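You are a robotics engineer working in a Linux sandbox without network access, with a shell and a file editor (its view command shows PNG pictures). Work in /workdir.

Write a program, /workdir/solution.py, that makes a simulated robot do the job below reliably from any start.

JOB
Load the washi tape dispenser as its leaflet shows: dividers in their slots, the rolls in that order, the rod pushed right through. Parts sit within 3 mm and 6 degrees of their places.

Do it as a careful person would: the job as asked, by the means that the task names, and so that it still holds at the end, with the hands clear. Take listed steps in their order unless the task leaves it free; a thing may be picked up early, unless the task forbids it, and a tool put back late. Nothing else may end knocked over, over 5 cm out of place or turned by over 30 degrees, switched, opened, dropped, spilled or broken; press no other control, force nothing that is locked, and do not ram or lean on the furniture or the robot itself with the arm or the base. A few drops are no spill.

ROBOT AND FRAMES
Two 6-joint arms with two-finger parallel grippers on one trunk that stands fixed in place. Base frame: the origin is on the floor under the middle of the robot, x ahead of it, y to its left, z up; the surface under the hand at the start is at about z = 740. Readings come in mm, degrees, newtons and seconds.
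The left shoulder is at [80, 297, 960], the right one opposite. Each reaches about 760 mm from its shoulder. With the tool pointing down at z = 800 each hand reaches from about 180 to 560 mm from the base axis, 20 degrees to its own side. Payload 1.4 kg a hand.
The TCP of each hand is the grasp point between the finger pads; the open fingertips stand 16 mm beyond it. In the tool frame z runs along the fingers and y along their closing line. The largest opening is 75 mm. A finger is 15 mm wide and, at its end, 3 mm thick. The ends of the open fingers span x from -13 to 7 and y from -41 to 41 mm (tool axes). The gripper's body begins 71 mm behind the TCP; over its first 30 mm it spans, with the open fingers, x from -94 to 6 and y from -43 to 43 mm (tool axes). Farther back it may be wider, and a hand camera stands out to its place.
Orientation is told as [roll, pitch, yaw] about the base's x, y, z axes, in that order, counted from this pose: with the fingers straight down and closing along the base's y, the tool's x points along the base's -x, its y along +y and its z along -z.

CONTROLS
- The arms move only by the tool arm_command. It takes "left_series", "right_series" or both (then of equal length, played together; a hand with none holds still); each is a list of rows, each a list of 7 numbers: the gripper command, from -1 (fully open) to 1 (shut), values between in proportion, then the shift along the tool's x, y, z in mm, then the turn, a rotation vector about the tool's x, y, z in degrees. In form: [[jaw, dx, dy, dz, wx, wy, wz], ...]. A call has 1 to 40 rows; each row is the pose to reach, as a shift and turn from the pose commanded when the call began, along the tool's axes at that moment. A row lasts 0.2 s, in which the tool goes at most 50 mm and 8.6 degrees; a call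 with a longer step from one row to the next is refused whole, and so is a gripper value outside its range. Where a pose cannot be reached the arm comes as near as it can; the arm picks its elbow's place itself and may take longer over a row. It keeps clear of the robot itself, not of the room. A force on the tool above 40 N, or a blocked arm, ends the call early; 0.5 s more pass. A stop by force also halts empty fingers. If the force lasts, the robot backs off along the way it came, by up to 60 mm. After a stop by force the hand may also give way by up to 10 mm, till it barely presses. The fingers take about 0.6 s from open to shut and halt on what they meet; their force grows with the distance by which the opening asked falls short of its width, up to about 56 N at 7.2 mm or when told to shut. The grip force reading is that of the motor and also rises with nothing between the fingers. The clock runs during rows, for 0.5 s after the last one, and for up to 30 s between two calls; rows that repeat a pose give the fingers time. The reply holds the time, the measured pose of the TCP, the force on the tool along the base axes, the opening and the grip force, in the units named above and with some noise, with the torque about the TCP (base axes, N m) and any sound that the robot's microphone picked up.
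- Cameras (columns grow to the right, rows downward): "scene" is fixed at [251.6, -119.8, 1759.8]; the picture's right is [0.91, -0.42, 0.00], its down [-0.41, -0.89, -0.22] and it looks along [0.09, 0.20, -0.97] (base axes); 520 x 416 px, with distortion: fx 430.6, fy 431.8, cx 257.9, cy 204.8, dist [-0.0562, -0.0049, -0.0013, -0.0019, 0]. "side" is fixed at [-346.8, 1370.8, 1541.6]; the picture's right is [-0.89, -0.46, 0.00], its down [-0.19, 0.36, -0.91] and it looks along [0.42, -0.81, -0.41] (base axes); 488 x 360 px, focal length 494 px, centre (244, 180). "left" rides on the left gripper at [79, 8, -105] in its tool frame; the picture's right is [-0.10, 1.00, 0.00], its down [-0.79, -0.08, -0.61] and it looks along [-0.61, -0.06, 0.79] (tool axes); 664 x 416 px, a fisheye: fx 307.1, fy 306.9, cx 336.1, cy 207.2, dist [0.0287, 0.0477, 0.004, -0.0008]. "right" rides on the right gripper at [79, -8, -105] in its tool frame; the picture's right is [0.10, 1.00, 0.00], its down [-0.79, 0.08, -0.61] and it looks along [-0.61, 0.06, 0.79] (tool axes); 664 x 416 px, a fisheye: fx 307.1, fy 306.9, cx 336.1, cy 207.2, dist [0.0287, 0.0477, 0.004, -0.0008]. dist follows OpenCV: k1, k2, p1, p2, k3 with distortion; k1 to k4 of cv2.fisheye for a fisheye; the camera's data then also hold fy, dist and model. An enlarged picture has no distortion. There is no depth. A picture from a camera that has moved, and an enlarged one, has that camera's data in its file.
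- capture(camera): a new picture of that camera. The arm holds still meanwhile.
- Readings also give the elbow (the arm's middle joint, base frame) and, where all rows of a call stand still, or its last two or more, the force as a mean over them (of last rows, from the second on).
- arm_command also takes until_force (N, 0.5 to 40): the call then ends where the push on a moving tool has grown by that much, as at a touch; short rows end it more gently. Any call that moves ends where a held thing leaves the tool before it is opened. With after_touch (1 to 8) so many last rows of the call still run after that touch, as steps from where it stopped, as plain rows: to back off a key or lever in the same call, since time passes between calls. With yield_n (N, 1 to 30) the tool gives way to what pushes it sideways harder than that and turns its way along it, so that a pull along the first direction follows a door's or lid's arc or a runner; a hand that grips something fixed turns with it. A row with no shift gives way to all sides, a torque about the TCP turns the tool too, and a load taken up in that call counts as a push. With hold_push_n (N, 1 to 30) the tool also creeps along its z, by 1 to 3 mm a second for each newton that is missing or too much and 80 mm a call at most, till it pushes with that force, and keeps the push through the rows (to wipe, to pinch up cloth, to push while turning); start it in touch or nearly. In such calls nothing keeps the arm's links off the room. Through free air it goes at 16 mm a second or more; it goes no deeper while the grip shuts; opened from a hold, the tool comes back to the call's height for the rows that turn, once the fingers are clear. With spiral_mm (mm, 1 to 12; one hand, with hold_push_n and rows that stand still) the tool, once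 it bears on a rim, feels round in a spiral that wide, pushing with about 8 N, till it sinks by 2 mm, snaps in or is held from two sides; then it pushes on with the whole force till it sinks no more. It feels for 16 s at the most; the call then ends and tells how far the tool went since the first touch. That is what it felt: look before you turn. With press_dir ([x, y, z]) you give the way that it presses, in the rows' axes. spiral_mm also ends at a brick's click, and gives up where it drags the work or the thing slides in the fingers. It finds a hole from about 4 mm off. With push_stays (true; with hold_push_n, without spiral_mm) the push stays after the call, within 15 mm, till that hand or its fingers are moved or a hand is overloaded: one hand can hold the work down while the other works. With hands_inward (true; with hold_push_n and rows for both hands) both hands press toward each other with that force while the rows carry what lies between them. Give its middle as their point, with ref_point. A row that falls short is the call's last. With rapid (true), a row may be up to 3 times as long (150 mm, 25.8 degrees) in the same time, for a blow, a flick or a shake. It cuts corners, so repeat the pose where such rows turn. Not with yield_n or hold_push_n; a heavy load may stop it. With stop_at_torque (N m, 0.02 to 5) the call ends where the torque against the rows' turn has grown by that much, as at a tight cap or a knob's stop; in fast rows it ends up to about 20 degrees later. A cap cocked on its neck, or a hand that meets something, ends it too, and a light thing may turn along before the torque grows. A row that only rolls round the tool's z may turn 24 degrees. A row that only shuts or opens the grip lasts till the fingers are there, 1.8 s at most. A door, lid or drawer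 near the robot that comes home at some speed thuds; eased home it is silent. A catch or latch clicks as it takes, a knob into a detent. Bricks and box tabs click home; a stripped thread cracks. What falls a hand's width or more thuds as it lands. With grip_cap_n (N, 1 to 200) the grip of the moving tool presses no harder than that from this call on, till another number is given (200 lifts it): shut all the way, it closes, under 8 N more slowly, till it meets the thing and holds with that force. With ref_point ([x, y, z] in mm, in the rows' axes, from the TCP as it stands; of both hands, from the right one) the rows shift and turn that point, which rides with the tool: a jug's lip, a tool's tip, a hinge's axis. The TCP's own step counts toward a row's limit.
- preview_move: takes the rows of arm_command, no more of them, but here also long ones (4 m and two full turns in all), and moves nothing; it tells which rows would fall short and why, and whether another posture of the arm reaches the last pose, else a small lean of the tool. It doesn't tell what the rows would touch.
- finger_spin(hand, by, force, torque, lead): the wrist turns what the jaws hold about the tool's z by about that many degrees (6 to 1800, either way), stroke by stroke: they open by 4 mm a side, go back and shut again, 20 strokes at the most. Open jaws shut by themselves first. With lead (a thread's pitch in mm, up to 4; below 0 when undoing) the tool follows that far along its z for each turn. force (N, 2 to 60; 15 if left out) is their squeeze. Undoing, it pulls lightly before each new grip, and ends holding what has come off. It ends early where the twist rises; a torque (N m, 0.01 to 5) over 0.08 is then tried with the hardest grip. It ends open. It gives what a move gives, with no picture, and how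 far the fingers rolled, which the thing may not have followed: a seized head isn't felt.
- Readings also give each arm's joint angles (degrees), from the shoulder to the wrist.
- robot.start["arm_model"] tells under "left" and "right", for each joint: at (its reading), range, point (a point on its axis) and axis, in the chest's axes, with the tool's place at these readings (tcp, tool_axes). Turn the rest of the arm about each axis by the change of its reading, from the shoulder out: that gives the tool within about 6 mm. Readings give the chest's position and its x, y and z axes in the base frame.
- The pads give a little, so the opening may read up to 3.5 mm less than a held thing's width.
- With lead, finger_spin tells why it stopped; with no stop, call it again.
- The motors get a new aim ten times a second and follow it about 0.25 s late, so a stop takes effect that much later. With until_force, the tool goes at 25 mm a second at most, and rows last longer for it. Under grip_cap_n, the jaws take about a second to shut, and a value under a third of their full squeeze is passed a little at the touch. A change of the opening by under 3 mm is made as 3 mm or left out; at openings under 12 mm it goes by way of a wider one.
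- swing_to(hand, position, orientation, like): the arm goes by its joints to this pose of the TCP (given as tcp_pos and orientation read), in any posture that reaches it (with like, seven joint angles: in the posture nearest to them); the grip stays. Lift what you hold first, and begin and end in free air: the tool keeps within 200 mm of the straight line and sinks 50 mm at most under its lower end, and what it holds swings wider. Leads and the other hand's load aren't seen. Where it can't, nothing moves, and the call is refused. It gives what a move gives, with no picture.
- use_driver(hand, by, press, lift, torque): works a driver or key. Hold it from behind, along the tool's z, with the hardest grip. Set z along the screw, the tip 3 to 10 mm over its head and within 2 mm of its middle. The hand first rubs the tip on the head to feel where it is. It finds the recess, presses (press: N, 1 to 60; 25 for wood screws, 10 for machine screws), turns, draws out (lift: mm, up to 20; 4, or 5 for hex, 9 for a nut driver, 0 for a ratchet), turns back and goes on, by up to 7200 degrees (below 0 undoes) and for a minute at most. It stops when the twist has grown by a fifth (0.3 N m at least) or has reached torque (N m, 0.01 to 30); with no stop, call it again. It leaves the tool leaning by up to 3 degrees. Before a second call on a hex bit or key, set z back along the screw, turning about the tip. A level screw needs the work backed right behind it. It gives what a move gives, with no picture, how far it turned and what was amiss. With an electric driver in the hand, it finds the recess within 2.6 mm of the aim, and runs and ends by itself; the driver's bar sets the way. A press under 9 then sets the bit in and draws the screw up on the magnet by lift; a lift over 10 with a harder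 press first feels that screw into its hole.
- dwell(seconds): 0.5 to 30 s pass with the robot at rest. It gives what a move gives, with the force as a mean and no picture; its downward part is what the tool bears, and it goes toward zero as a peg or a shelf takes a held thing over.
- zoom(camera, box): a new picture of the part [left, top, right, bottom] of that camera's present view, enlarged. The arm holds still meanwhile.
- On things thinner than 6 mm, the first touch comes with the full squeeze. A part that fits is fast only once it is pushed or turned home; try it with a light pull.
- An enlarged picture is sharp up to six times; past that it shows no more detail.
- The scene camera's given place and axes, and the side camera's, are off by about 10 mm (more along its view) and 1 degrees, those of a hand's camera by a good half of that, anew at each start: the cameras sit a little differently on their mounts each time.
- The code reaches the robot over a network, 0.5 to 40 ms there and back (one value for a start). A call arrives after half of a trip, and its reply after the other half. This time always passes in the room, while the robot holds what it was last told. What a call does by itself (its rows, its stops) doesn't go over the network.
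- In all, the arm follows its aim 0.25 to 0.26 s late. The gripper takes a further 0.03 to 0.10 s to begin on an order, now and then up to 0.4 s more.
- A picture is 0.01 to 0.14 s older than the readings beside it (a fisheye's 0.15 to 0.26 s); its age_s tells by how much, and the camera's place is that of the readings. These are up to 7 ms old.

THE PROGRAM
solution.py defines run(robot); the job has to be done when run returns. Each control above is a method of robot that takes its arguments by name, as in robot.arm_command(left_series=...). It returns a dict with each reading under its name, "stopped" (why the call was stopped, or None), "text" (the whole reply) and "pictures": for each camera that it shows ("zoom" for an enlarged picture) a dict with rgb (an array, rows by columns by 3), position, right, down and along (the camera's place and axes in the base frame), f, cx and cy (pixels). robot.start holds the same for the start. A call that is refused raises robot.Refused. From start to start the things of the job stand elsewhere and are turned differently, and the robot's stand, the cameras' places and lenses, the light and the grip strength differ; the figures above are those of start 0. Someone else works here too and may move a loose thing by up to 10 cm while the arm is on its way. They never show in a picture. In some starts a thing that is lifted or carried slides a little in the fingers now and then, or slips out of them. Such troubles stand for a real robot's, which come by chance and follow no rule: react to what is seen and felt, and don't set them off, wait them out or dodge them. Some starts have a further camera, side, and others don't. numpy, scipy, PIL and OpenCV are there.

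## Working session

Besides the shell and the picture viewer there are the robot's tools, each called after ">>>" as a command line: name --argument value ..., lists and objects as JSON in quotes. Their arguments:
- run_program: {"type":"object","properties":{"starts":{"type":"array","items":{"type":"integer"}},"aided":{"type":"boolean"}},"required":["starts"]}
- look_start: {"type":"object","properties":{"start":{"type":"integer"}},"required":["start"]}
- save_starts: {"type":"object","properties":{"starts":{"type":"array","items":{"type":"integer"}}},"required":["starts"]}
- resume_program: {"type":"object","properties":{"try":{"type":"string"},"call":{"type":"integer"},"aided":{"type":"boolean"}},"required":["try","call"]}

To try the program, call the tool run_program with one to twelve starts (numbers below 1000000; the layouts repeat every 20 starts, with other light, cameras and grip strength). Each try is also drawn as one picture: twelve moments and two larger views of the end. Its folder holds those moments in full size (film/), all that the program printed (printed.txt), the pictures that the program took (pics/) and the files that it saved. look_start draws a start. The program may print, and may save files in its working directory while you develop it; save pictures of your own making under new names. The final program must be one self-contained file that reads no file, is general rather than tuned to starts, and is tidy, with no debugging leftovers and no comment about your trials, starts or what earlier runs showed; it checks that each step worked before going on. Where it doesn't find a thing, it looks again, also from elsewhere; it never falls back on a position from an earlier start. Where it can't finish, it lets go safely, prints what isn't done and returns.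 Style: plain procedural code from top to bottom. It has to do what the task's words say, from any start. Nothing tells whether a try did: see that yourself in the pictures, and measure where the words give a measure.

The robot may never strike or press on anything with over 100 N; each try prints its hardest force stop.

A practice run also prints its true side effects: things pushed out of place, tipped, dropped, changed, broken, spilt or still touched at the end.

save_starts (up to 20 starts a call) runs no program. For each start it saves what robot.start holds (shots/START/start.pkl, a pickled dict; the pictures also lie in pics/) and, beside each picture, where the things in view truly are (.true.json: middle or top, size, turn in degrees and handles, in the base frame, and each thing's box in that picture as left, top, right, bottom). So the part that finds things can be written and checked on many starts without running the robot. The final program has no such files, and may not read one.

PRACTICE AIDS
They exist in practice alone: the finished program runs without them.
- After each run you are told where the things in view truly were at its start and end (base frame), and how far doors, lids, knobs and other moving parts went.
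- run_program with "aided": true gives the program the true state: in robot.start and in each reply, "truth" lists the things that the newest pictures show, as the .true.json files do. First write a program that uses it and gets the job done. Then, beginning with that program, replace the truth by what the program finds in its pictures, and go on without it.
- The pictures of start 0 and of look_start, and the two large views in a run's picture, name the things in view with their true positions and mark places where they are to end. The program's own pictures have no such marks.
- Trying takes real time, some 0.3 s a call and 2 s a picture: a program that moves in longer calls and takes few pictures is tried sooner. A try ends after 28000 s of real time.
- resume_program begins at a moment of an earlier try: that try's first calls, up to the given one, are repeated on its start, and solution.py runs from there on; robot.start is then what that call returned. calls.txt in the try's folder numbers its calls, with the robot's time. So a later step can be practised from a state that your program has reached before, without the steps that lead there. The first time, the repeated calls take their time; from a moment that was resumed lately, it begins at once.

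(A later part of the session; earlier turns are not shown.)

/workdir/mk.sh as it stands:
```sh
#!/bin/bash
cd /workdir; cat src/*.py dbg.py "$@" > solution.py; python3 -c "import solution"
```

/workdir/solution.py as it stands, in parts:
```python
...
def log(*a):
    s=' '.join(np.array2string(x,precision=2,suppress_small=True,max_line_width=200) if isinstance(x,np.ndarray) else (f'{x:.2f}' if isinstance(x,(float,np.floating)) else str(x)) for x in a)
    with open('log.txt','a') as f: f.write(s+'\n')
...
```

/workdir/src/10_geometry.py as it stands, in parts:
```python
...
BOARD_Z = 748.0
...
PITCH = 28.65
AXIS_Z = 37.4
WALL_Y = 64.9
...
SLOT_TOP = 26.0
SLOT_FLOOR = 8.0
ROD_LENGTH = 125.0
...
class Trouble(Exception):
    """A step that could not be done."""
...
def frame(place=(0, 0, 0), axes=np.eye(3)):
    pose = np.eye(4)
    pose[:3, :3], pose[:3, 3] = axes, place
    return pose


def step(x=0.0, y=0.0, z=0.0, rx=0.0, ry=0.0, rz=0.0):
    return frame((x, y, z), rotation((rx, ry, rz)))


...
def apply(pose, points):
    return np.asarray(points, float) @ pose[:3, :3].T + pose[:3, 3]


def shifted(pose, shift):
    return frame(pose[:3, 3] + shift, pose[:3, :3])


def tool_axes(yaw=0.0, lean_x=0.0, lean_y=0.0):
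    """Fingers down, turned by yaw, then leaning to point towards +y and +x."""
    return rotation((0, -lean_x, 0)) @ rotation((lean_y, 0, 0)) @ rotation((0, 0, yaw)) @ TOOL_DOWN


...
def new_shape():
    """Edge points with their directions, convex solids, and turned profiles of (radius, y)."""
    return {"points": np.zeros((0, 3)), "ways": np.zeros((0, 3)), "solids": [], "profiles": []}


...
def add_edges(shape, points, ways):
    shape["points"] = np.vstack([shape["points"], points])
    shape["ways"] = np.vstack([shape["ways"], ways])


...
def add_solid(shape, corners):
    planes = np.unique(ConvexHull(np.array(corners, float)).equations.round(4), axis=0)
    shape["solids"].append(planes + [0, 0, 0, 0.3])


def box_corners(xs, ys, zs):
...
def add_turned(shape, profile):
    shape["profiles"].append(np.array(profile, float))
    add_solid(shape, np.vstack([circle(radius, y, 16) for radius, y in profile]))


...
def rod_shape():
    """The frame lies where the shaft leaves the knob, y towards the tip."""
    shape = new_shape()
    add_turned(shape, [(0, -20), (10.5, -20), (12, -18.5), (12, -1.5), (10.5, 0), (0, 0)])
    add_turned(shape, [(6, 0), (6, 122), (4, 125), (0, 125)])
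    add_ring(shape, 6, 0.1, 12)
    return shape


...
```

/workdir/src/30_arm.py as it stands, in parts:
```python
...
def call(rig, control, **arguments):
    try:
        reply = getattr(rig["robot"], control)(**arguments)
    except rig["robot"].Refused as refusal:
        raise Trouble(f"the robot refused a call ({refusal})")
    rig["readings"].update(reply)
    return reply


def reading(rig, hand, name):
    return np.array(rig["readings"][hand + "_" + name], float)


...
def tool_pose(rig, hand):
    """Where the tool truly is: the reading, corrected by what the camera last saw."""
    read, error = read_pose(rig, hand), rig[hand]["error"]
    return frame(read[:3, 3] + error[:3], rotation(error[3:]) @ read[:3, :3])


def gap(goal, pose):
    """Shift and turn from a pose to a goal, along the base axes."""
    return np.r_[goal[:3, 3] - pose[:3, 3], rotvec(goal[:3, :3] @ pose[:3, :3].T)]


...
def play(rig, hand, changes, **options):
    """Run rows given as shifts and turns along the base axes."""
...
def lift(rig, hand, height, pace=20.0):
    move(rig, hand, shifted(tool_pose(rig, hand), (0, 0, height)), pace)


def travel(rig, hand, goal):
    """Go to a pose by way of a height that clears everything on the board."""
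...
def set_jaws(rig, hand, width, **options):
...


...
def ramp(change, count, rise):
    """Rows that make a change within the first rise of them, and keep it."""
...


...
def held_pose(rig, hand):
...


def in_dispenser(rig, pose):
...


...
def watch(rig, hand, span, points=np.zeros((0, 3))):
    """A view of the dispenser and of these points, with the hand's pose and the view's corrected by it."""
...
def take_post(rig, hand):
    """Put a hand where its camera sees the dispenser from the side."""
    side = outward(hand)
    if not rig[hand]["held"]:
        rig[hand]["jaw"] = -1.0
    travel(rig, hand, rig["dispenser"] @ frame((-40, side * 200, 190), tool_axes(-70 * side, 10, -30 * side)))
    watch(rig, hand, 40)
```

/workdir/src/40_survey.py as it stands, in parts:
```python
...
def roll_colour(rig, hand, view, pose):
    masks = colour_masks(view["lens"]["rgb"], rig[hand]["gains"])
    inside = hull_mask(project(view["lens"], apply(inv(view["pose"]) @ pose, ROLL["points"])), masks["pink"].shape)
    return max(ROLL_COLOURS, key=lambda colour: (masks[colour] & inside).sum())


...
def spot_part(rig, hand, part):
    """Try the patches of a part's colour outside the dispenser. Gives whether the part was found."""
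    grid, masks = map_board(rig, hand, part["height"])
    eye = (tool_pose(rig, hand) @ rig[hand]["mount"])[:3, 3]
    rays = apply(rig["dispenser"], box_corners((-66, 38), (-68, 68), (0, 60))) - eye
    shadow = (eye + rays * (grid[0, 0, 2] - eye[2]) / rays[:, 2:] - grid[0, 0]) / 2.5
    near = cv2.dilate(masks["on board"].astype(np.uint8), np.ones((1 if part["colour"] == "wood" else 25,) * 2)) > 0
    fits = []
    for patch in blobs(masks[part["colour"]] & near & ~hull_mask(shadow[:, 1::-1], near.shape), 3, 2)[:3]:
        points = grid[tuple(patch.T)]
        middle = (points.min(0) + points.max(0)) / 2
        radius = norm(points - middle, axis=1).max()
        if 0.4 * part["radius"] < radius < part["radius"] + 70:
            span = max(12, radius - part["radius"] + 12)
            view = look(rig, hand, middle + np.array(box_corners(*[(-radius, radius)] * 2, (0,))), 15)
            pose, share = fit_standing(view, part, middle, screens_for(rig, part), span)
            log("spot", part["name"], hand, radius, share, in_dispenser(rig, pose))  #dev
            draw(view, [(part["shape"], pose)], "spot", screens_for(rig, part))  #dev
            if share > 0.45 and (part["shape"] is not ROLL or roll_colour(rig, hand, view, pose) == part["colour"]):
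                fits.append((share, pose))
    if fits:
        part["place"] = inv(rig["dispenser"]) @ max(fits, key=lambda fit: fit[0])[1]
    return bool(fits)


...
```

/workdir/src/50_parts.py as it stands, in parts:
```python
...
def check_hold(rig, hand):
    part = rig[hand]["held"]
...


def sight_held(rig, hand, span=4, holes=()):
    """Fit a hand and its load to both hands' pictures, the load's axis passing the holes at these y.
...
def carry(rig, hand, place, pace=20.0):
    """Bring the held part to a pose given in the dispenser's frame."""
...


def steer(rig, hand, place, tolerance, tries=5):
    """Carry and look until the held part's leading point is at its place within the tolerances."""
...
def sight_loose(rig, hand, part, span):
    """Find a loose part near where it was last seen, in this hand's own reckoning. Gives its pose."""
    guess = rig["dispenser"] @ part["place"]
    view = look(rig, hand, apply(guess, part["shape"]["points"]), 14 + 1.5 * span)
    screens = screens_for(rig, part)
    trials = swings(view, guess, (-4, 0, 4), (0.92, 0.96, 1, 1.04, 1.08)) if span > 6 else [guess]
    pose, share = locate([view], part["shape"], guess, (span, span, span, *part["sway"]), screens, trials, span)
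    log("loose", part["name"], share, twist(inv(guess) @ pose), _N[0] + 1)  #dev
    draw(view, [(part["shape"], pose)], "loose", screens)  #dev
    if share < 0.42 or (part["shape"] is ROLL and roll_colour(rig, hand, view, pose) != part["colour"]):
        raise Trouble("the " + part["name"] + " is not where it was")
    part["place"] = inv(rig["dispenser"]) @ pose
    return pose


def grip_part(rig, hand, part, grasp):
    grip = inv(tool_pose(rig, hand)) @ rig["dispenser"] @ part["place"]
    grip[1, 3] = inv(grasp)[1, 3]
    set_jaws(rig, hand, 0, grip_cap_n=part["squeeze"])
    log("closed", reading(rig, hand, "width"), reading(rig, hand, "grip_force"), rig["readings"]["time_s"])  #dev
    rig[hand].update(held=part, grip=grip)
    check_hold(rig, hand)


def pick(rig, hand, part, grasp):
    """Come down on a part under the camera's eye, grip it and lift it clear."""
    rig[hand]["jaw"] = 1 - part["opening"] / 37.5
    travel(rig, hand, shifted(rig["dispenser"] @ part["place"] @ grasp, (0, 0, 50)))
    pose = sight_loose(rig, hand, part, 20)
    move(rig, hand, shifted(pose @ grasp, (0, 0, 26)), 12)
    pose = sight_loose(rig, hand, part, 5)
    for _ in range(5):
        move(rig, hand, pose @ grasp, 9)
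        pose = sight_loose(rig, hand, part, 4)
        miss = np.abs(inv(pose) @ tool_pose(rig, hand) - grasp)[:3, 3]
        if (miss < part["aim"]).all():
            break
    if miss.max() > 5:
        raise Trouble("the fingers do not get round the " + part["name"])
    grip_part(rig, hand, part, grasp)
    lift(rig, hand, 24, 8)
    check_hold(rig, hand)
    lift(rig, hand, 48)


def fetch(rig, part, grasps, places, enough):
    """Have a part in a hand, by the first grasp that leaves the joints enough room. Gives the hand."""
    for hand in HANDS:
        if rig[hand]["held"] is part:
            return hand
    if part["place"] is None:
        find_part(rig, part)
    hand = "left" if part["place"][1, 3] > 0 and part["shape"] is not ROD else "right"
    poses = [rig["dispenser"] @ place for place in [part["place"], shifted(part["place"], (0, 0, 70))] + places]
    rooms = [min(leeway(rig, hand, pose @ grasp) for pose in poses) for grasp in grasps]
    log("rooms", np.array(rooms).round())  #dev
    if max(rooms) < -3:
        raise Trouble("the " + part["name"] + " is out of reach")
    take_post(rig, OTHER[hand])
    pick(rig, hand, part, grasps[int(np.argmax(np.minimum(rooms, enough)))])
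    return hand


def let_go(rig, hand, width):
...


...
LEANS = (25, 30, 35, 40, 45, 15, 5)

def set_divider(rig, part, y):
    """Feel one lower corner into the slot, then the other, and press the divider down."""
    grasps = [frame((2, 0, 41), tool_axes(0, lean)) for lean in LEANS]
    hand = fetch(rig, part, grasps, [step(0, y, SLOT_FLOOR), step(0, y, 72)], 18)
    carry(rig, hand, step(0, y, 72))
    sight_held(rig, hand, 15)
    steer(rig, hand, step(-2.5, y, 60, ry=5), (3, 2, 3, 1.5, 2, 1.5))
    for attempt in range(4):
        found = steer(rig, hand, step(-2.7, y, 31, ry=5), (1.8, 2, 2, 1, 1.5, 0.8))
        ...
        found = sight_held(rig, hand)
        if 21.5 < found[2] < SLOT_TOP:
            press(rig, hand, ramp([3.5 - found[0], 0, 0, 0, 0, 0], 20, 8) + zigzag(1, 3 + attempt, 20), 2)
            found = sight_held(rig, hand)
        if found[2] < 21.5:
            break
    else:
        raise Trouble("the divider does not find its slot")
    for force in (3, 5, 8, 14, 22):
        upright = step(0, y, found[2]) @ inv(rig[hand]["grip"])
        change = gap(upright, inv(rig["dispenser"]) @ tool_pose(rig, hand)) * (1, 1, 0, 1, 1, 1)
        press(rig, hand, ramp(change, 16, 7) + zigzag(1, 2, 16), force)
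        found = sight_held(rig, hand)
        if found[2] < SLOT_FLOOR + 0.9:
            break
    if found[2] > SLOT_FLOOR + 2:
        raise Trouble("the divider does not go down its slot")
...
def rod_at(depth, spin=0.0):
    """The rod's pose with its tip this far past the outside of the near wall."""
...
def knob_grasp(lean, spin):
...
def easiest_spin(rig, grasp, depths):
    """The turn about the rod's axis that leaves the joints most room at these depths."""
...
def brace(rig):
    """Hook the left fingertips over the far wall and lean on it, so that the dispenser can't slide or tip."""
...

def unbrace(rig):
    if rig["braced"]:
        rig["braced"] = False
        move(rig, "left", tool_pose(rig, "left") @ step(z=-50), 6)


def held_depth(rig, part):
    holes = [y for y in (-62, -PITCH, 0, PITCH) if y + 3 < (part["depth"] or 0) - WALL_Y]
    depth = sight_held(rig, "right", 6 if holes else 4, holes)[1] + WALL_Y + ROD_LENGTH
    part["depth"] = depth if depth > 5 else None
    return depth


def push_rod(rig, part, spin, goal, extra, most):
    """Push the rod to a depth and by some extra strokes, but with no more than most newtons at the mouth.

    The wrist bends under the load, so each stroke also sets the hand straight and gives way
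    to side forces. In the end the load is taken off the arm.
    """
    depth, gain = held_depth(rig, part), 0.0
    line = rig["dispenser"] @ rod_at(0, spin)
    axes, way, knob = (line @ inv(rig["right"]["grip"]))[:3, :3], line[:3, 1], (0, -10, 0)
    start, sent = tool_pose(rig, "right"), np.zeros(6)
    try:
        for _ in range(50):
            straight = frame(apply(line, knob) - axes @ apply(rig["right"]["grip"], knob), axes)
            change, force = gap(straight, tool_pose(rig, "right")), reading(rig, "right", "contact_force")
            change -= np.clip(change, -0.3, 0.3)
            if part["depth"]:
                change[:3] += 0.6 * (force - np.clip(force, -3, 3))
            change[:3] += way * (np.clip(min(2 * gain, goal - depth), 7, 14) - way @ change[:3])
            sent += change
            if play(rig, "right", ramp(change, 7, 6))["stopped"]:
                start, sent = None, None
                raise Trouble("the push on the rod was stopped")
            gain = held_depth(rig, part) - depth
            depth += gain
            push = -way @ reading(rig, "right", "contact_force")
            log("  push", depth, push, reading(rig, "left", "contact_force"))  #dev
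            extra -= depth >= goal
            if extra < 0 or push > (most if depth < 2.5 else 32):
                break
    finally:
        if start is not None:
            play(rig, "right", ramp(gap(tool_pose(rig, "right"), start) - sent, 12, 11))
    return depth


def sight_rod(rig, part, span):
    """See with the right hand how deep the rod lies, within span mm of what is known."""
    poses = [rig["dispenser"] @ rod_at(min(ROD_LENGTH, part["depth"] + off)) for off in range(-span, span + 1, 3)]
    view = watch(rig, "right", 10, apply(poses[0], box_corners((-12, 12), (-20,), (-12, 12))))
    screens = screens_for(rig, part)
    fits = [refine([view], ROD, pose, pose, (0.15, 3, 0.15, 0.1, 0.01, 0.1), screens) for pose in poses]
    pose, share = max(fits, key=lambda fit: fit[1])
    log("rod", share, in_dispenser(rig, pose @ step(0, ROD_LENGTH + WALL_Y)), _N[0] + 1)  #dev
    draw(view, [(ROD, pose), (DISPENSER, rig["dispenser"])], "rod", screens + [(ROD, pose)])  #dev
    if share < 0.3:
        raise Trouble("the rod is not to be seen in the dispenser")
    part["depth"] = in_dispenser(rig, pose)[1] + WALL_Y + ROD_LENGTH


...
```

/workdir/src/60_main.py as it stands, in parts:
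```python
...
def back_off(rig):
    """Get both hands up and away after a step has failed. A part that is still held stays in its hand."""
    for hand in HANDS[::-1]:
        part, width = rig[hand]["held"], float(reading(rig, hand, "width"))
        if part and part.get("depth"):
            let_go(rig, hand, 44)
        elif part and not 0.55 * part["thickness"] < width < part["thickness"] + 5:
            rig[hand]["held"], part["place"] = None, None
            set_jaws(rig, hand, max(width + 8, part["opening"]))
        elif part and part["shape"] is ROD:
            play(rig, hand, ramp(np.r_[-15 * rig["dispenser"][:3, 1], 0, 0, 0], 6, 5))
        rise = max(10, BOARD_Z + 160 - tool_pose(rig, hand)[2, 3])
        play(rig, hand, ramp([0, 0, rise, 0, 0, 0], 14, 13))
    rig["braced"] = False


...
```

```bash
cd /workdir && python3 - <<'EOF'
import re
def sub(path, old, new, count=1):
    s=open(path).read()
    assert old in s, (path, old[:60])
    open(path,'w').write(s.replace(old,new,count))
g='src/10_geometry.py'
sub(g,'''    add_turned(shape, [(0, -20), (10.5, -20), (12, -18.5), (12, -1.5), (10.5, 0), (0, 0)])''','''    add_turned(shape, [(0, -20), (10, -20), (11.41, -19.41), (12, -18), (12, -2), (11.41, -0.59), (10, 0), (0, 0)])''')
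sub(g,'''    """Edge points with their directions, convex solids, and turned profiles of (radius, y)."""
    return {"points": np.zeros((0, 3)), "ways": np.zeros((0, 3)), "solids": [], "profiles": []}''','''    """Edge points with their directions, convex solids with their corners, and turned profiles of (radius, y)."""
    return {"points": np.zeros((0, 3)), "ways": np.zeros((0, 3)), "solids": [], "corners": [], "profiles": []}''')
sub(g,'''    shape["solids"].append(planes + [0, 0, 0, 0.3])
''','''    shape["solids"].append(planes + [0, 0, 0, 0.3])
    shape["corners"].extend(corners)
''')
a='src/30_arm.py'
sub(a,'frame((-40, side * 200, 190), tool_axes(-70 * side, 10, -30 * side))','frame((-40, side * 232, 190), tool_axes(-70 * side, 10, -32 * side))')
sub(a,'''    return reply


def move(''','''    log("NOTE short", hand, rig["readings"]["time_s"], reply["text"][max(0, reply["text"].find("out of reach") - 40):][:170].replace("\\n", " ")) if "out of reach" in reply["text"] else 0  #dev
    return reply


def move(''')
s='src/40_survey.py'
sub(s,'if share > 0.45 and (part','if share > 0.36 and (part')
sub(s,'ROLL["points"])), masks','ROLL["corners"])), masks')
p='src/50_parts.py'
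t=open(p).read()
t=t.replace('shape["points"]','shape["corners"]').replace('part["shape"]["points"]','part["shape"]["corners"]')
i=t.index('def pick('); j=t.index('def fetch(')
t=t[:i]+'''def close_in(rig, hand, part, grasp):
    """Bring the open fingers round a part that was just seen, and grip it."""
    for _ in range(5):
        move(rig, hand, rig["dispenser"] @ part["place"] @ grasp, 8)
        miss = np.abs(inv(sight_loose(rig, hand, part, 5)) @ tool_pose(rig, hand) - grasp)[:3, 3]
        if (miss < part["aim"]).all():
            break
    if miss.max() > 5:
        raise Trouble("the fingers do not get round the " + part["name"])
    grip = inv(tool_pose(rig, hand)) @ rig["dispenser"] @ part["place"]
    grip[1, 3] = inv(grasp)[1, 3]
    set_jaws(rig, hand, 0, grip_cap_n=part["squeeze"])
    log("closed", reading(rig, hand, "width"), reading(rig, hand, "grip_force"), rig["readings"]["time_s"])  #dev
    rig[hand].update(held=part, grip=grip)
    check_hold(rig, hand)


def pick(rig, hand, part, grasp):
    """Come down on a part under the camera's eye, grip it and lift it clear."""
    rig[hand]["jaw"] = 1 - part["opening"] / 37.5
    travel(rig, hand, shifted(rig["dispenser"] @ part["place"] @ grasp, (0, 0, 50)))
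    move(rig, hand, shifted(sight_loose(rig, hand, part, 20) @ grasp, (0, 0, 26)), 12)
    sight_loose(rig, hand, part, 5)
    close_in(rig, hand, part, grasp)
    lift(rig, hand, 24, 8)
    check_hold(rig, hand)
    lift(rig, hand, 48)


'''+t[j:]
i=t.index('def grip_part('); j=t.index('def close_in(')
t=t[:i]+t[j:]
i=t.index('def set_divider('); j=t.index('    for force in (3, 5, 8, 14, 22):')
t=t[:i]+'''def lower_corners(rig, hand):
    """The held divider's near and far lower corner in the dispenser's frame."""
    return apply(inv(rig["dispenser"]) @ held_pose(rig, hand), [(-28, 0, 0), (28, 0, 0)])


def feel_slot(rig, hand, corner, stride, reaches):
    """Bear lightly on a lower corner, and stride to and fro by these reaches in y until it sinks."""
    start, axes = lower_corners(rig, hand)[corner], rig["dispenser"][:3, :3]
    for reach in (0, *reaches):
        for _ in range(9):
            (x, y, z), force = lower_corners(rig, hand)[corner], reading(rig, hand, "contact_force")[2]
            log("  feel", corner, reach, np.array([x, y - start[1], z]), reading(rig, hand, "contact_force"))  #dev
            if z < SLOT_TOP - 2.2:
                return
            if (y - start[1]) / reach > 1 if reach else force > 3.5:
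                break
            change = np.r_[axes @ (0.4 * (start[0] - x), 0, np.clip(0.6 * (force - 4.5), -2, 2)), 0, 0, 0]
            play(rig, hand, ramp(change + np.sign(reach) * stride, 3, 3))


def enter_slot(rig, hand, y):
    """With the divider pitched, feel its far corner into the slot, slide it to the slot's end, and feel the near one in."""
    for attempt in range(8):
        near, far = lower_corners(rig, hand)
        if near[2] < SLOT_TOP - 1.5:
            return
        reaches = np.array([3, -3, 5, -5]) * (-1) ** attempt
        if far[2] < SLOT_TOP - 1.5:
            steer(rig, hand, step(1.2, (near[1] + far[1]) / 2, 24.5, ry=7), (1.6, 2, 1.5, 2, 1.5, 3), 3)
            axis = tool_pose(rig, hand)[:3, 2]
            feel_slot(rig, hand, 0, np.r_[0, 0, 0, 1.5 * axis], reaches * np.sign(y - near[1]))
        else:
            steer(rig, hand, step(-3, y, 31.5, ry=7), (1.6, 1.5, 1.8, 1, 1.5, 1))
            feel_slot(rig, hand, 1, np.r_[1.5 * rig["dispenser"][:3, 1], 0, 0, 0], reaches)
        sight_held(rig, hand)
    raise Trouble("the divider does not find its slot")


def set_divider(rig, part, y):
    """Start a divider in its slot, set it upright and press it down."""
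    grasps = [frame((2, 0, 41), tool_axes(0, lean)) for lean in LEANS]
    hand = fetch(rig, part, grasps, [step(0, y, SLOT_FLOOR), step(0, y, 72)], 18)
    carry(rig, hand, step(0, y, 72))
    sight_held(rig, hand, 15)
    steer(rig, hand, step(-3, y, 60, ry=7), (3, 2, 3, 1.5, 2, 1.5))
    enter_slot(rig, hand, y)
    found = in_dispenser(rig, held_pose(rig, hand))
'''+t[j:]

i=t.index('def unbrace('); j=t.index('def push_rod(')
t=t[:i]+'''def unbrace(rig):
    """Take the left hand off the wall; the first bit may be cut short as the fingers come free."""
    if rig["braced"]:
        rig["braced"] = False
        clear = tool_pose(rig, "left") @ step(z=-50)
        play(rig, "left", ramp(0.5 * gap(clear, tool_pose(rig, "left")), 6, 5))
        move(rig, "left", clear, 10)


def sight_tip(rig, part):
    """The held rod's depth, and how far its tip lies off the holes' axis."""
    holes = [y for y in (-62, -PITCH, 0, PITCH) if y + 3 < (part["depth"] or 0) - WALL_Y]
    x, y, z = apply(step(*sight_held(rig, "right", 6 if holes else 4, holes)), part["lead"])
    depth, aside = y + WALL_Y, np.array([x, z - AXIS_Z])
    if holes or (depth > 6 and norm(aside) < 2.5):
        part["depth"] = depth
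    return depth, aside


def aim_rod(rig, part, spin, aside):
    """Bring the tip before the hole. Each try ends with a move along the rod, so the joints' friction acts as in the push."""
    goal, back = rig["dispenser"] @ shifted(rod_at(-1.5, spin), (aside[0], 0, aside[1])), np.r_[-9 * rig["dispenser"][:3, 1], 0, 0, 0]
    for _ in range(8):
        change = gap(goal @ inv(rig["right"]["grip"]), tool_pose(rig, "right"))
        play(rig, "right", np.vstack([ramp(change + back, 4, 3), change + back - ramp(back, 6, 5)]))
        depth, seen = sight_tip(rig, part)
        if norm(seen - aside) < 1 and abs(depth + 1.5) < 2.5:
            break


'''+t[j:]
t=t.replace('depth, gain = held_depth(rig, part), 0.0','depth, gain = in_dispenser(rig, held_pose(rig, "right"))[1] + WALL_Y + ROD_LENGTH, 0.0')
t=t.replace('''            gain = held_depth(rig, part) - depth
            depth += gain
''','''            reached, aside = sight_tip(rig, part)
            depth, gain = reached, reached - depth
''')
t=t.replace('''            if extra < 0 or push > (most if depth < 2.5 else 32):
                break
''','''            if extra < 0 or push > (32 if part["depth"] else most) or (not part["depth"] and norm(aside) > 3.2):
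                break
''')
t=t.replace('''            play(rig, "right", ramp(gap(tool_pose(rig, "right"), start) - sent, 12, 11))
    return depth
''','''            play(rig, "right", ramp(gap(tool_pose(rig, "right"), start) - sent, 12, 11))
''')
i=t.index('def sight_rod(')
t=t[:i]+'''def sight_rod(rig, part, spin, span):
    """See with the empty right hand how deep the rod lies in the dispenser."""
    watch(rig, "right", 30)
    part["place"] = rod_at(part["depth"], spin)
    sight_loose(rig, "right", part, span)
    part["depth"] = part["place"][1, 3] + WALL_Y + ROD_LENGTH
    log("RESULT rod", part["depth"], part["place"][:3, 3])  #dev


def measure_rod(rig, part):
    """Look down on the gap between the knob and the wall."""
    rig["right"]["jaw"] = -1.0
    travel(rig, "right", rig["dispenser"] @ frame((10, rod_at(part["depth"])[1, 3], 115), tool_axes(0, 28)))
    sight_rod(rig, part, 0, 14)


def start_rod(rig, part):
    """Take the rod by its knob, leaning so that the camera sees its tip, and push it half way in."""
    grasps = [knob_grasp(lean, spin) for lean in (25, 20, 15, 10) for spin in (0, 12, -12, 24)]
    fetch(rig, part, grasps, [], 7)
    spin = easiest_spin(rig, inv(rig["right"]["grip"]), (-20, 90))
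    carry(rig, "right", shifted(rod_at(-22, spin), (0, 0, 50)))
    sight_held(rig, "right", 25)
    steer(rig, "right", rod_at(-12, spin), (2, 3, 2, 1.5, 90, 1.5))
    brace(rig)
    for x, z, most in ((0, 0, 16), (0, 0, 22), (0, -2, 22), (0, 2, 22), (0, 0, 30), (1.5, 0, 30), (-1.5, 0, 30)):
        aim_rod(rig, part, spin, (x, z))
        push_rod(rig, part, spin, 70, 0, most)
        if part["depth"]:
            return let_go(rig, "right", 40)
        carry(rig, "right", rod_at(-8, spin), 4)
        sight_held(rig, "right")
    raise Trouble("the rod does not find its hole")


def set_rod(rig, part, _):
    """Start the rod, take a new grip that clears the wall, and push the rod home."""
    if part["depth"] is None:
        start_rod(rig, part)
    grasp = knob_grasp(35, 0)
    spin = easiest_spin(rig, grasp, (part["depth"], ROD_LENGTH))
    if not rig["braced"]:
        measure_rod(rig, part)
        rig["right"]["jaw"] = 1 - 40 / 37.5
        travel(rig, "right", rig["dispenser"] @ rod_at(part["depth"], spin) @ grasp @ step(z=-40))
        brace(rig)
    move(rig, "right", rig["dispenser"] @ rod_at(part["depth"], spin) @ grasp @ step(z=-15), 6)
    sight_rod(rig, part, spin, 12)
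    close_in(rig, "right", part, grasp)
    sight_tip(rig, part)
    push_rod(rig, part, spin, ROD_LENGTH - 1.5, 2, 32)
    let_go(rig, "right", 44)
    move(rig, "right", tool_pose(rig, "right") @ step(z=-30), 8)
    unbrace(rig)
    measure_rod(rig, part)
    if part["depth"] < ROD_LENGTH - 1.5:
        raise Trouble("the rod is not right through")
    rig["seated"].append(part)


'''
open(p,'w').write(t)
m='src/60_main.py'
sub(m,'''        rise = max(10, BOARD_Z + 160 - tool_pose(rig, hand)[2, 3])
        play(rig, hand, ramp([0, 0, rise, 0, 0, 0], 14, 13))
    rig["braced"] = False
''','''        for _ in range(2):
            rise = max(5, BOARD_Z + 160 - tool_pose(rig, hand)[2, 3])
            if not play(rig, hand, ramp([0, 0, rise, 0, 0, 0], 14, 13))["stopped"]:
                break
    rig["braced"] = False
''')
EOF
./mk.sh && grep -n "held_depth\|grip_part" solution.py
```

```text
(no output)
```

>>> run_program --starts '[21,33]'

```text
start 21: the program ran to its end; ended at 902 s after 859 calls; force stops 2, the hardest at 40 N; side effects: none; picture: runs/017_start21/film.png
truly, at the start (base frame, mm): wooden divider middle [434.0, -204.0, 772.0], turned -90.0 degrees; wooden divider middle [434.0, -244.0, 772.0], turned -90.0 degrees; wooden divider middle [434.0, -284.0, 772.0], turned -90.0 degrees; pink washi roll middle [404.0, 192.0, 771.0], turned 0.0 degrees; yellow washi roll middle [404.0, 296.0, 771.0], turned 0.0 degrees; green washi roll middle [404.0, 140.0, 771.0], turned 0.0 degrees; blue washi roll middle [404.0, 244.0, 771.0], turned 0.0 degrees; knobbed rod middle [299.0, -241.0, 766.0], turned 1.0 degrees; tape dispenser middle [400.0, 16.0, 776.0], turned -90.0 degrees; tape project board middle [384.0, -4.0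, 753.0], turned -90.0 degrees; dispenser leaflet middle [663.0, 2.0, 873.0], turned -93.0 degrees
truly, at the end (base frame, mm): wooden divider middle [415.0, -14.0, 783.0], turned -98.0 degrees; wooden divider middle [422.0, 44.0, 780.0], turned -98.0 degrees; wooden divider middle [420.0, 14.0, 787.0], turned -98.0 degrees; pink washi roll middle [424.0, 57.0, 785.0], turned -8.0 degrees; yellow washi roll middle [421.0, 29.0, 786.0], turned -3.0 degrees; green washi roll middle [417.0, 2.0, 785.0], turned -7.0 degrees; blue washi roll middle [412.0, -28.0, 785.0], turned -8.0 degrees; knobbed rod middle [413.0, -29.0, 787.0], turned 77.0 degrees; tape dispenser middle [404.0, 16.0, 776.0], turned -98.0 degrees; tape project board middle [385.0, -5.0, 753.0], turned -90.0 degrees; dispenser leaflet middle [663.0, 2.0, 873.0], turned -93.0 degrees
Setting the divider failed: the divider is not where it was.
Setting the rod failed: the push on the rod was stopped.
Setting the rod failed: the rod is not to be seen in the fingers.
Setting the rod failed: the rod is not to be seen in the fingers.
Setting the rod failed: the push on the rod was stopped.
Setting the rod failed: the rod is not where it was.
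Stopped, as the rod could not be set. Not done: the rod.

start 33: the program ran to its end; ended at 429 s after 429 calls; force stops 0; side effects: none; picture: runs/017_start33/film.png
truly, at the start (base frame, mm): wooden divider middle [534.0, -204.0, 772.0], turned -90.0 degrees; wooden divider middle [534.0, -244.0, 772.0], turned -90.0 degrees; wooden divider middle [534.0, -284.0, 772.0], turned -90.0 degrees; pink washi roll middle [504.0, 192.0, 771.0], turned 0.0 degrees; yellow washi roll middle [504.0, 296.0, 771.0], turned 0.0 degrees; green washi roll middle [504.0, 140.0, 771.0], turned 0.0 degrees; blue washi roll middle [504.0, 244.0, 771.0], turned 0.0 degrees; knobbed rod middle [399.0, -241.0, 766.0], turned 1.0 degrees
truly, at the end (base frame, mm): wooden divider middle [516.0, 17.0, 780.0], turned -90.0 degrees; wooden divider middle [516.0, 46.0, 780.0], turned -90.0 degrees; wooden divider middle [516.0, -12.0, 780.0], turned -90.0 degrees; pink washi roll middle [515.0, 61.0, 785.0], turned 2.0 degrees; yellow washi roll middle [515.0, 34.0, 785.0], turned -180.0 degrees; green washi roll middle [515.0, 1.0, 785.0], turned 179.0 degrees; blue washi roll middle [504.0, 244.0, 771.0], turned 0.0 degrees; knobbed rod middle [399.0, -241.0, 766.0], turned 1.0 degrees; tape dispenser middle [501.0, 17.0, 776.0], turned -90.0 degrees; tape project board middle [484.0, -4.0, 753.0], turned -90.0 degrees; dispenser leaflet middle [769.0, 38.0, 873.0], turned -95.0 degrees
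Setting the green roll failed: the green roll does not sit at its place.
Setting the green roll failed: the fingers do not get round the green roll.
Setting the green roll failed: the green roll is not where it was.
Setting the green roll failed: the dispenser is not where it was.
Setting the green roll failed: the dispenser is not where it was.
Stopped, as the green roll could not be set. Not done: the rolls, the rod.
```

```bash
cd /workdir && ./sm 21 33; ./lg 21 | sed -n '1,/TROUBLE/p' | grep -v "watch\|spot\|loose" | cut -c1-110 | head -90
```

```text
== /workdir/runs/017_start21
NOTE dispenser [419.2 18.5 748. 0. 0. 0.4] [3.1 0.9 1.9 0.4 -1.2 0.1] [6.5 4.9 5.7 1.8 -3.6 1.3]
NOTE order ['pink', 'yellow', 'green', 'blue']
RESULT divider 0.76 [-0.14 -0.26 0.14 -0.3 0.29 -0.53]
RESULT divider 0.79 [-0.12 -0.11 0.06 -0.04 0.18 -0.5]
TROUBLE the divider is not where it was 195.20 208
NOTE dispenser [421.1 18.3 748. 0. 0. -4.1] [3. 0.8 2. 0.4 -1.1 0.2] [6.7 5.5 5.1 1.9 -3.5 1.4]
RESULT divider 0.73 [-0.01 0.83 -0.16 0.88 -0.11 0.16]
RESULT pink roll 0.77 [0.23 0.09 -0.01 0.09 -0. -0.13]
RESULT yellow roll 0.79 [-0.24 -0.35 0.04 0.14 0. -0.01]
RESULT green roll 0.74 [0.02 -0. 0.52 0.1 0. -0.24]
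RESULT blue roll 0.77 [0.07 0.5 -0.01 0.11 0. -0.19]
braced [-0.88 -2.5 -0.35 0.84 0.36 -1.1] [-1.7 11.4 23.1]
RESULT rod 86.78 [0.72 -103.12 38.55]
NOTE right stopped in row 7 (right hand): the force on the tool passed its limit at 40 N (the readings are from after the stop); the commanded pose is
TROUBLE the push on the rod was stopped 632.00 663
NOTE dispenser [422.3 20.5 748. 0. 0. -6.5] [3. 0.9 1.9 0.2 -1.1 0.2] [6.9 3.9 5.1 1.6 -3.6 1.1]
RESULT rod 91.77 [0.84 -98.13 31.61]
braced [-0.44 -2.31 -0.53 1.09 0.09 -1.13] [-2. 12.7 25.]
RESULT rod 90.65 [-0.21 -99.25 34.16]
TROUBLE the rod is not to be seen in the fingers 694.30 707
NOTE dispenser [422.8 18.6 748. 0. 0. -6.7] [3.1 0.7 1.8 0.2 -1.2 0.2] [6.2 5.5 6.4 1.8 -3.4 1.5]
RESULT rod 91.67 [-0.23 -98.23 32.36]
braced [-1.22 -1.83 -0.86 1.06 0.27 -0.77] [0. 11.3 23.5]
RESULT rod 91.11 [-0.89 -98.79 33.86]
TROUBLE the rod is not to be seen in the fingers 744.90 742
NOTE dispenser [423.2 16.4 748. 0. 0. -6.9] [3.4 0.7 1.5 0.1 -1.3 0.2] [6.7 5.2 5.7 1.8 -3.5 1.5]
RESULT rod 91.73 [-0.49 -98.17 32.51]
braced [-0.95 -2.45 -0.4 0.78 0.49 -1.07] [1.5 10.2 23.5]
RESULT rod 90.40 [-0.75 -99.5 33.91]
NOTE right stopped in row 6 (right hand): the force on the tool passed its limit at 40 N (the readings are from after the stop); the commanded pose is
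TROUBLE the push on the rod was stopped 844.70 823
NOTE dispenser [424.1 17.7 748. 0. 0. -7.4] [3.2 1.4 1.7 0.3 -1.1 0.3] [6.4 4.8 5.1 2. -3.5 1.4]
RESULT rod 94.20 [0.17 -95.7 31.05]
braced [-0.58 -1.91 -1.17 0.95 0.12 -0.93] [0.6 11.6 25.2]
RESULT rod 91.94 [-1.39 -97.96 33.16]
TROUBLE the rod is not where it was 893.00 855
4:2 3:6 3:4 4:6 5:9 6:12 6:12 9:15 16:12 29:15 42:14 53:19 61:17 60:22 63:19 64:22 63:22 63:23 63:28 86:19 87:5 87:7 82:8 78:10 81:12 86:15 86:18 86:22 87:24 87:27 93:30 88:7 88:7 88:7 88:11 88:12 90:18 90:18 89:20 91:23 91:24 91:25 92:28 91:31 93:31 
== /workdir/runs/017_start33
NOTE dispenser [517.2 13.4 748. 0. 0. 1.5] [-4. -4.8 -2.6 1.1 3. 1.7] [5.9 -1.2 1.5 -3.6 -2.2 -0.6]
NOTE order None
NOTE order None
NOTE order ['pink', 'yellow', 'green', 'blue']
RESULT divider 0.76 [0.26 0.19 -0.3 0.44 0.01 0.25]
NOTE short right 80.60 bow: [274.1, -240.0, 1129.0] right hand out of reach, approached as far as the arm can: row 8 (row 8: joint 4 at its end (1 is 
RESULT divider 0.77 [0.33 0.13 -0.36 -0.25 -0.12 0.15]
NOTE short right 139.10 bow: [273.2, -244.9, 1132.1] right hand out of reach, approached as far as the arm can: row 7 (row 7: joint 4 at its end (1 is
RESULT divider 0.74 [0.19 -0.04 -0.25 0.33 0.04 0.18]
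RESULT pink roll 0.77 [0.26 0.29 0.07 -1.02 -0. 0.8]
RESULT yellow roll 0.85 [-0.21 -0.01 0.48 0.54 0. -0.31]
RESULT green roll 0.64 [-0.09 8.61 0.16 0.67 0. 0.46]
TROUBLE the green roll does not sit at its place 297.40 351
NOTE dispenser [518.6 13.4 748. 0. 0. 1.7] [-4.5 -5.2 -2.5 0.9 3.2 1.8] [6.9 -1.4 0.6 -3.7 -2.8 -0.1]
TROUBLE the fingers do not get round the green roll 350.40 387
NOTE dispenser [518.6 14.1 748. 0. 0. 1.6] [-4.3 -5.6 -2.3 0.8 3.4 2.] [7.1 -1.5 1.4 -3.8 -2.8 -0.2]
TROUBLE the green roll is not where it was 384.50 407
TROUBLE the dispenser is not where it was 401.00 416
TROUBLE the dispenser is not where it was 418.60 425

/workdir/runs/017_start21
mount left 0.76 [4.38 6.21 -4.18 0.65 -0.48 -0.23]
mount right 0.80 [1.41 -3.23 -8.46 0.11 -0.25 -0.09]
NOTE dispenser [419.2 18.5 748. 0. 0. 0.4] [3.1 0.9 1.9 0.4 -1.2 0.1] [6.5 4.9 5.7 1.8 -3.6 1.3]
row ['pink', 'yellow', 'green', 'blue'] [144. 283. 335. 335.] 17.26 [0. 0.79] 0.75
row ['blue', 'green', 'yellow', 'pink'] [44. 136. 158. 158.] 11.14 [0.36 0.] 0.78
NOTE order ['pink', 'yellow', 'green', 'blue']
rooms [22. 26. 29. 32. 35. 13. -17.]
closed 3.5 49.5 30.70
held divider 0.70 [0.75 0.7 0.69] [-4.7 31.13 73.35 0.02 0.19 0.81] dT [5.5 2.2 -4.2 -0.4 1.7 -0.5] dG [3.6 -0
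held divider 0.69 [0.75 0.77 0.54] [-1.57 29.23 60.11 -0.14 6.65 -0.26] dT [0.2 0.8 0.8 -0.1 -0.2 0.1] dG [-0.
held divider 0.66 [0.7 0.81 0.52] [-3.02 28.68 31.76 0.21 7.12 1.59] dT [-0.1 -0.8 -0. 0.1 0.2 -0.] dG [-0.1 0
held divider 0.66 [0.7 0.83 0.52] [-3.06 29.72 31.44 0.68 7.2 0.27] dT [-0.1 -0.1 -0.3 -0. -0. 0.] dG [-0.1 0.
 feel 1 0 [24.72 0. 27.93] [-3.4 -3.2 -0.6]
 feel 1 0 [24.24 -0.37 26.29] [-1.2 -0.8 0.3]
 feel 1 0 [24.81 -0.43 24.53] [-2.8 -3.2 0.3]
 feel 1 0 [24.32 -0.23 22.63] [0.7 0.7 0.7]
held divider 0.65 [0.7 0.84 0.52] [-3.25 29.74 25.62 0.59 7.13 0.26] dT [-0.1 0.2 0.3 0.1 0.1 0.] dG [0.2 0. -
held divider 0.66 [0.69 0.82 0.5] [-0.75 29.95 23.86 0.03 7.29 0.19] dT [0.6 0.4 -0.3 -0.2 -0. 0.] dG [-0. -0.
held divider 0.66 [0.7 0.81 0.5] [-0.72 29.9 24.27 -0.16 7.4 -0.11] dT [0.1 -0.1 0.4 0.1 0. -0.1] dG [-0. 0. 0
held divider 0.66 [0.71 0.82 0.5] [-0.84 29.82 23.35 -0.02 7.38 0.03] dT [0.5 0.1 0.1 -0. 0.1 -0.1] dG [0. -0.
 feel 0 0 [-28.61 0. 26.95] [-1. -0.5 -0.8]
 feel 0 0 [-28.67 0.15 26.8] [4.3 5.9 2.2]
 feel 0 0 [-28.84 -0.4 26.36] [-3.1 0.3 0.7]
 feel 0 0 [-28.94 -0.5 25.86] [-1.3 2.5 3.2]
 feel 0 0 [-28.94 -0.93 25.26] [0.3 3.3 5.7]
 feel 0 3.00 [-28.94 -0.93 25.26] [0.3 3.3 5.7]
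 feel 0 3.00 [-29.01 -0.66 24.84] [-3.7 -2.7 3.6]
 feel 0 3.00 [-28.87 -0.41 24.54] [1.9 3.3 4.7]
 feel 0 3.00 [-28.91 -0.14 24.27] [-3.6 -1.3 3.2]
 feel 0 3.00 [-28.87 0.31 24.07] [-0.1 0.9 4.4]
 feel 0 3.00 [-28.58 0.79 24.21] [0.4 2.4 3.9]
 feel 0 3.00 [-28.04 2.04 23.7] [-6.2 -4.1 4.7]
held divider 0.63 [0.7 0.68 0.57] [-0.56 28.58 20.69 1.78 7.85 -1.58] dT [0.2 0. -1.4 -0.7 -0.1 -2.4] dG [0.5 
held divider 0.66 [0.69 0.67 0.55] [-0.8 28.91 20.78 0.71 7.62 -0.76] dT [0.8 -0. 0.6 -0.3 0.1 -1.] dG [-0.3 0
held divider 0.66 [0.71 0.79 0.46] [-0.39 29.17 22.33 -0.12 6.97 -0.08] dT [1.5 -0.3 0.2 -0.1 0.1 -0.6] dG [0.
held divider 0.66 [0.7 0.85 0.41] [0.11 30.09 24.56 0.26 6.74 -0.8] dT [0.2 0.7 -0.2 -0.1 -0. -0.1] dG [0.3 0.
 feel 0 0 [-27.7 0. 27.84] [-2.3 0.3 -2.]
 feel 0 0 [-27.57 0.23 27.21] [0.4 2.1 0.3]
 feel 0 0 [-27.97 0.39 26.61] [1.3 3.1 2.4]
 feel 0 0 [-27.97 0.29 26.21] [3.9 5.7 5.4]
 feel 0 -3.00 [-27.97 0.29 26.21] [3.9 5.7 5.4]
 feel 0 -3.00 [-27.96 -0.38 26.29] [-3.4 -1.8 2.4]
 feel 0 -3.00 [-28.2 -1.48 25.61] [-1.6 -0.5 1.8]
 feel 0 -3.00 [-28.06 -2.55 21.72] [0.8 3.1 2.6]
held divider 0.65 [0.7 0.79 0.48] [-0.45 29.29 18.85 -0.91 6.62 2.14] dT [0.2 0.1 -0.2 0.1 -0. 0.1] dG [0.1 0.
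held divider 0.64 [0.69 0.74 0.52] [-0.31 29.53 8.79 0.61 0.62 0.83] dT [-0.4 -0.1 -1.6 -0. 0. -0.3] dG [-0.8 
RESULT divider 0.76 [-0.14 -0.26 0.14 -0.3 0.29 -0.53]
rooms [28. 31. 34. 36. 36. 22. 13.]
closed 3.5 50.6 113.10
held divider 0.61 [0.3 0.37 0.62] [-21.67 5.48 67.84 0.09 0.34 1.34] dT [8.3 5.7 0.6 -0.4 3.4 0.1] dG [-12.2 -
held divider 0.64 [0.31 0.56 0.49] [-2.37 1.73 58.36 0.26 6.24 -0.17] dT [2.3 2.1 0.3 -0. -1.3 0.1] dG [1.6 0.
held divider 0.61 [0.32 0.5 0.42] [-3.51 -0.6 32.02 -0.42 7.51 0.12] dT [0.2 -0.5 -0.3 -0.1 -0.4 -0.] dG [0.3 
 feel 1 0 [24.25 0. 28.37] [-0.1 0. 1.2]
 feel 1 0 [25.35 0.11 24.97] [-4.4 -3.4 0.5]
 feel 1 0 [24.56 0.4 22.97] [1.5 2.1 0.5]
held divider 0.61 [0.33 0.65 0.35] [-2.29 0.76 26.86 0.06 6.58 0.79] dT [4.9 -0.5 -1.1 -0.1 0.1 0.1] dG [5.8 1
held divider 0.62 [0.36 0.77 0.39] [0.3 1.15 25.7 -0.11 6.48 0.67] dT [4.8 0.8 -1.9 0.1 -0.1 -0.3] dG [4.5 0. 
 feel 0 0 [-27.52 0. 28.86] [-2.8 -2.8 -0.7]
 feel 0 0 [-27.82 -0.1 27.06] [-0.1 0.2 0.4]
 feel 0 0 [-27.88 -0.4 25.82] [-2. -1.1 2.6]
 feel 0 0 [-28.05 -0.3 25.69] [-2.4 -2.2 3.]
 feel 0 0 [-28.15 -0.27 25.59] [-1.3 -1.5 3.7]
 feel 0 3.00 [-28.15 -0.27 25.59] [-1.3 -1.5 3.7]
 feel 0 3.00 [-27.96 -0.04 25.4] [1.2 1.4 7.6]
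 feel 0 3.00 [-27.76 0.31 25.82] [-0.5 0.1 4.]
 feel 0 3.00 [-27.69 0.73 26.07] [2.3 2.3 5.3]
 feel 0 3.00 [-27.68 1.5 26.2] [3.7 1.2 4.3]
 feel 0 3.00 [-27.53 3.29 26.09] [-1.9 -2.3 2.7]
 feel 0 -3.00 [-27.53 3.29 26.09] [-1.9 -2.3 2.7]
 feel 0 -3.00 [-27.58 3.41 26.32] [4.9 4.4 5.5]
 feel 0 -3.00 [-28.04 3.77 26.53] [4. 4.8 4.]
 feel 0 -3.00 [-27.6 2.52 25.65] [-5.2 -3.9 2.7]
 feel 0 -3.00 [-28.54 2.76 25.35] [-5.6 -3.7 6.]
 feel 0 -3.00 [-28.02 1.53 25.69] [2.4 2. 5.6]
 feel 0 -3.00 [-28.5 -0.06 25.16] [-3.4 -3.9 -0.6]
 feel 0 -3.00 [-29.05 -0.42 24.33] [5.4 4.4 3.6]
 feel 0 -3.00 [-29.05 -1.04 24.08] [1.8 2.2 5.1]
 feel 0 5.00 [-28.97 -1.32 24.13] [2. 0.8 4.9]
 feel 0 5.00 [-27.75 -2.53 24.07] [1.9 2.6 5.]
 feel 0 5.00 [-27.23 -2.28 24.32] [5.8 4.6 5.2]
 feel 0 5.00 [-27.16 -1.98 23.83] [1.8 3.3 3.7]
 feel 0 5.00 [-26.99 -1.05 24.14] [4.6 5.3 4.4]
 feel 0 5.00 [-27.39 -0.38 23.93] [2.9 2.8 3.1]
 feel 0 5.00 [-27.39 -0.19 23.74] [1.4 2.8 2.8]
held divider 0.62 [0.39 0.7 0.45] [-0.96 0.32 20.08 0.42 10. -0.08] dT [0.6 -0.1 -0.1 -0.3 -0. 0.] dG [-0.8 -0
held divider 0.63 [0.43 0.63 0.52] [-0.95 -0.12 20.4 1.14 9.37 -1.33] dT [0.4 -0.7 0.4 0.1 0.2 -0.1] dG [-0.4 
held divider 0.62 [0.68 0.76 0.51] [-1.17 0.43 22.13 -0.89 7.16 0.26] dT [3.7 0.6 -0.5 0.2 0.4 -0.4] dG [2.3 0
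held divider 0.62 [0.68 0.85 0.51] [-0.5 1.49 26.57 0.04 7. -0.25] dT [0. 0.4 -1. 0.1 -0.1 -0.1] dG [-0.1 0.2 
 feel 0 0 [-28.29 0. 29.98] [-3.5 -1.7 -0.8]
```

```bash
cd /workdir && ./lg 21 | grep -n -m1 -B9 -A2 "dG \[-12.2" | cut -c1-210; ./lg 21 | grep -B6 -m1 TROUBLE | cut -c1-200; ./lg 33 | grep -B12 -A3 -m1 TROUBLE | cut -c1-200
```

```text
68- watch left 0.75 [-4.2 0.4 1.3 -0.2 0.1 -0.] err [-10.8 -2.5 1.6 0.6 -1.2 4.3]
69-spot divider left 88.35 0.77 [41.67 -299.2 -2.11 -0.08 -0.01 4.78]
70-spot divider left 12.37 0.26 [-99.4 -191.78 -0.03 -0.05 -0.04 81.09]
71-rooms [28. 31. 34. 36. 36. 22. 13.]
72- watch left 0.71 [4.2 -0.2 -1.6 0.3 -0. -0.] err [-15.1 -1.4 2. 0.3 -1.2 4.3]
73-loose divider 0.76 [-6.99 -0.74 5.52 1.23 -0.2 -0.69] 47
74-loose divider 0.77 [-1.87 -1.01 -1.92 -0.4 1.13 -0.1] 48
75-loose divider 0.79 [-0.68 -0.04 -0.47 0.02 0.54 0.05] 49
76-closed 3.5 50.6 113.10
77:held divider 0.61 [0.3 0.37 0.62] [-21.67 5.48 67.84 0.09 0.34 1.34] dT [8.3 5.7 0.6 -0.4 3.4 0.1] dG [-12.2 -1.2 -1.8 -0.6 -3.2 1.2] F [-1.7 -2.1 -0.3] 119.80 50
78-held divider 0.64 [0.31 0.56 0.49] [-2.37 1.73 58.36 0.26 6.24 -0.17] dT [2.3 2.1 0.3 -0. -1.3 0.1] dG [1.6 0.4 -0.6 0.5 0.8 -0.] F [-2.4 -1.2 -0.5] 122.50 52
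79-held divider 0.61 [0.32 0.5 0.42] [-3.51 -0.6 32.02 -0.42 7.51 0.12] dT [0.2 -0.5 -0.3 -0.1 -0.4 -0.] dG [0.3 -0.2 -0.5 -0.2 0.9 -0.] F [-0.1 0. 1.2] 124.70 54
spot divider right 14.25 0.10 [-99.23 -306.01 -0.06 0.01 -0.01 -89.77]
spot divider right 14.25 0.14 [35.32 -285.59 -0. -0.02 0. -0.1]
rooms [32. 35. 37. 40. 41. 26. 17.]
 watch left 0.73 [-1. -2.1 -0.2 0. 0.1 -0.2] err [-16.7 0.4 2. 0.3 -1. 4.9]
loose divider 0.43 [28.66 -4.88 -25.85 -0.3 0.09 0.14] 78
loose divider 0.39 [2.18 -0.14 -0.67 -0.25 0.04 0.59] 79
TROUBLE the divider is not where it was 195.20 208
 watch right 0.70 [-1.1 0.3 0.2 -0.1 0.1 0.2] err [5.6 -3.8 -0.2 -3.7 -2.3 -0.6]
loose green roll 0.67 [-1.78 -1.82 5.81 -0.15 0. -0.1] 147
loose green roll 0.68 [-0.37 -0.87 0.35 -0.25 -0. -0.34] 148
loose green roll 0.69 [-0.2 -0.92 -0.31 0.08 0. -0.02] 149
closed 19.8 17.9 280.10
held green roll 0.67 [0.63 0.74 0.71] [5.75 -6.81 93. 0.41 -1.1 -0.18] dT [-0.4 7. 8.6 -0.8 -0.8 0.1] dG [0. 0. 1. -0.2 -0. -0.2] F [-0.2 0.9 -0.8] 284.90 150
held green roll 0.69 [0.62 0.64 0.68] [1.42 -12.97 85.3 -0.2 0.09 0.69] dT [-0.9 1.1 -0.6 -0. 0.1 -0.1] dG [0.8 0. 1.2 -0.2 -0. 0.2] F [-3.7 3.3 0.] 287.00 152
held green roll 0.68 [0.62 0.77 0.74] [-0.93 -14.01 81.65 0.17 0.2 0.22] dT [0.3 -0.2 0.4 -0.1 -0. 0.1] dG [-0.5 0. -1.2 0.2 -0. -0.1] F [1.2 -1.3 0.6] 288.60 154
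held green roll 0.68 [0.61 0.7 0.72] [-0. -15.32 72.35 0.01 -0.21 -0.21] dT [-0.3 -0.1 -0. 0.1 -0. -0.] dG [0. -0. -0.1 -0.1 -0. 0.] F [1.3 -1.4 0.3] 290.50 156
held green roll 0.66 [0.61 0.71 0.6] [-0.71 -14.8 53.82 0.33 -0. -0.19] dT [0.6 -0.8 -0.5 -0. 0.2 0.] dG [0.1 0.1 -0.1 0.2 0. -0.] F [-0.2 0.2 0.6] 292.40 158
held green roll 0.66 [0.64 0.75 0.59] [-0.9 -15.54 48.51 0.01 0.48 -0.5] dT [0.7 -1. -0.4 0.1 -0. 0.2] dG [0.2 -0. -0. 0.1 0. -0.2] F [-0.9 0.7 1.1] 294.00 160
RESULT green roll 0.64 [-0.09 8.61 0.16 0.67 0. 0.46]
TROUBLE the green roll does not sit at its place 297.40 351
spot left [502.98 413.06 748.] 0 0.13 [521.29 432.88 827. -4.14 -2.71 2.42]
spot left [502.98 413.06 748.] 16 0.11 [517.29 438.22 826.12 7.08 -10.44 15.21]
spot left [502.98 413.06 748.] -16 0.11 [537.41 413.58 807.45 4.19 -5.77 -8.38]
```

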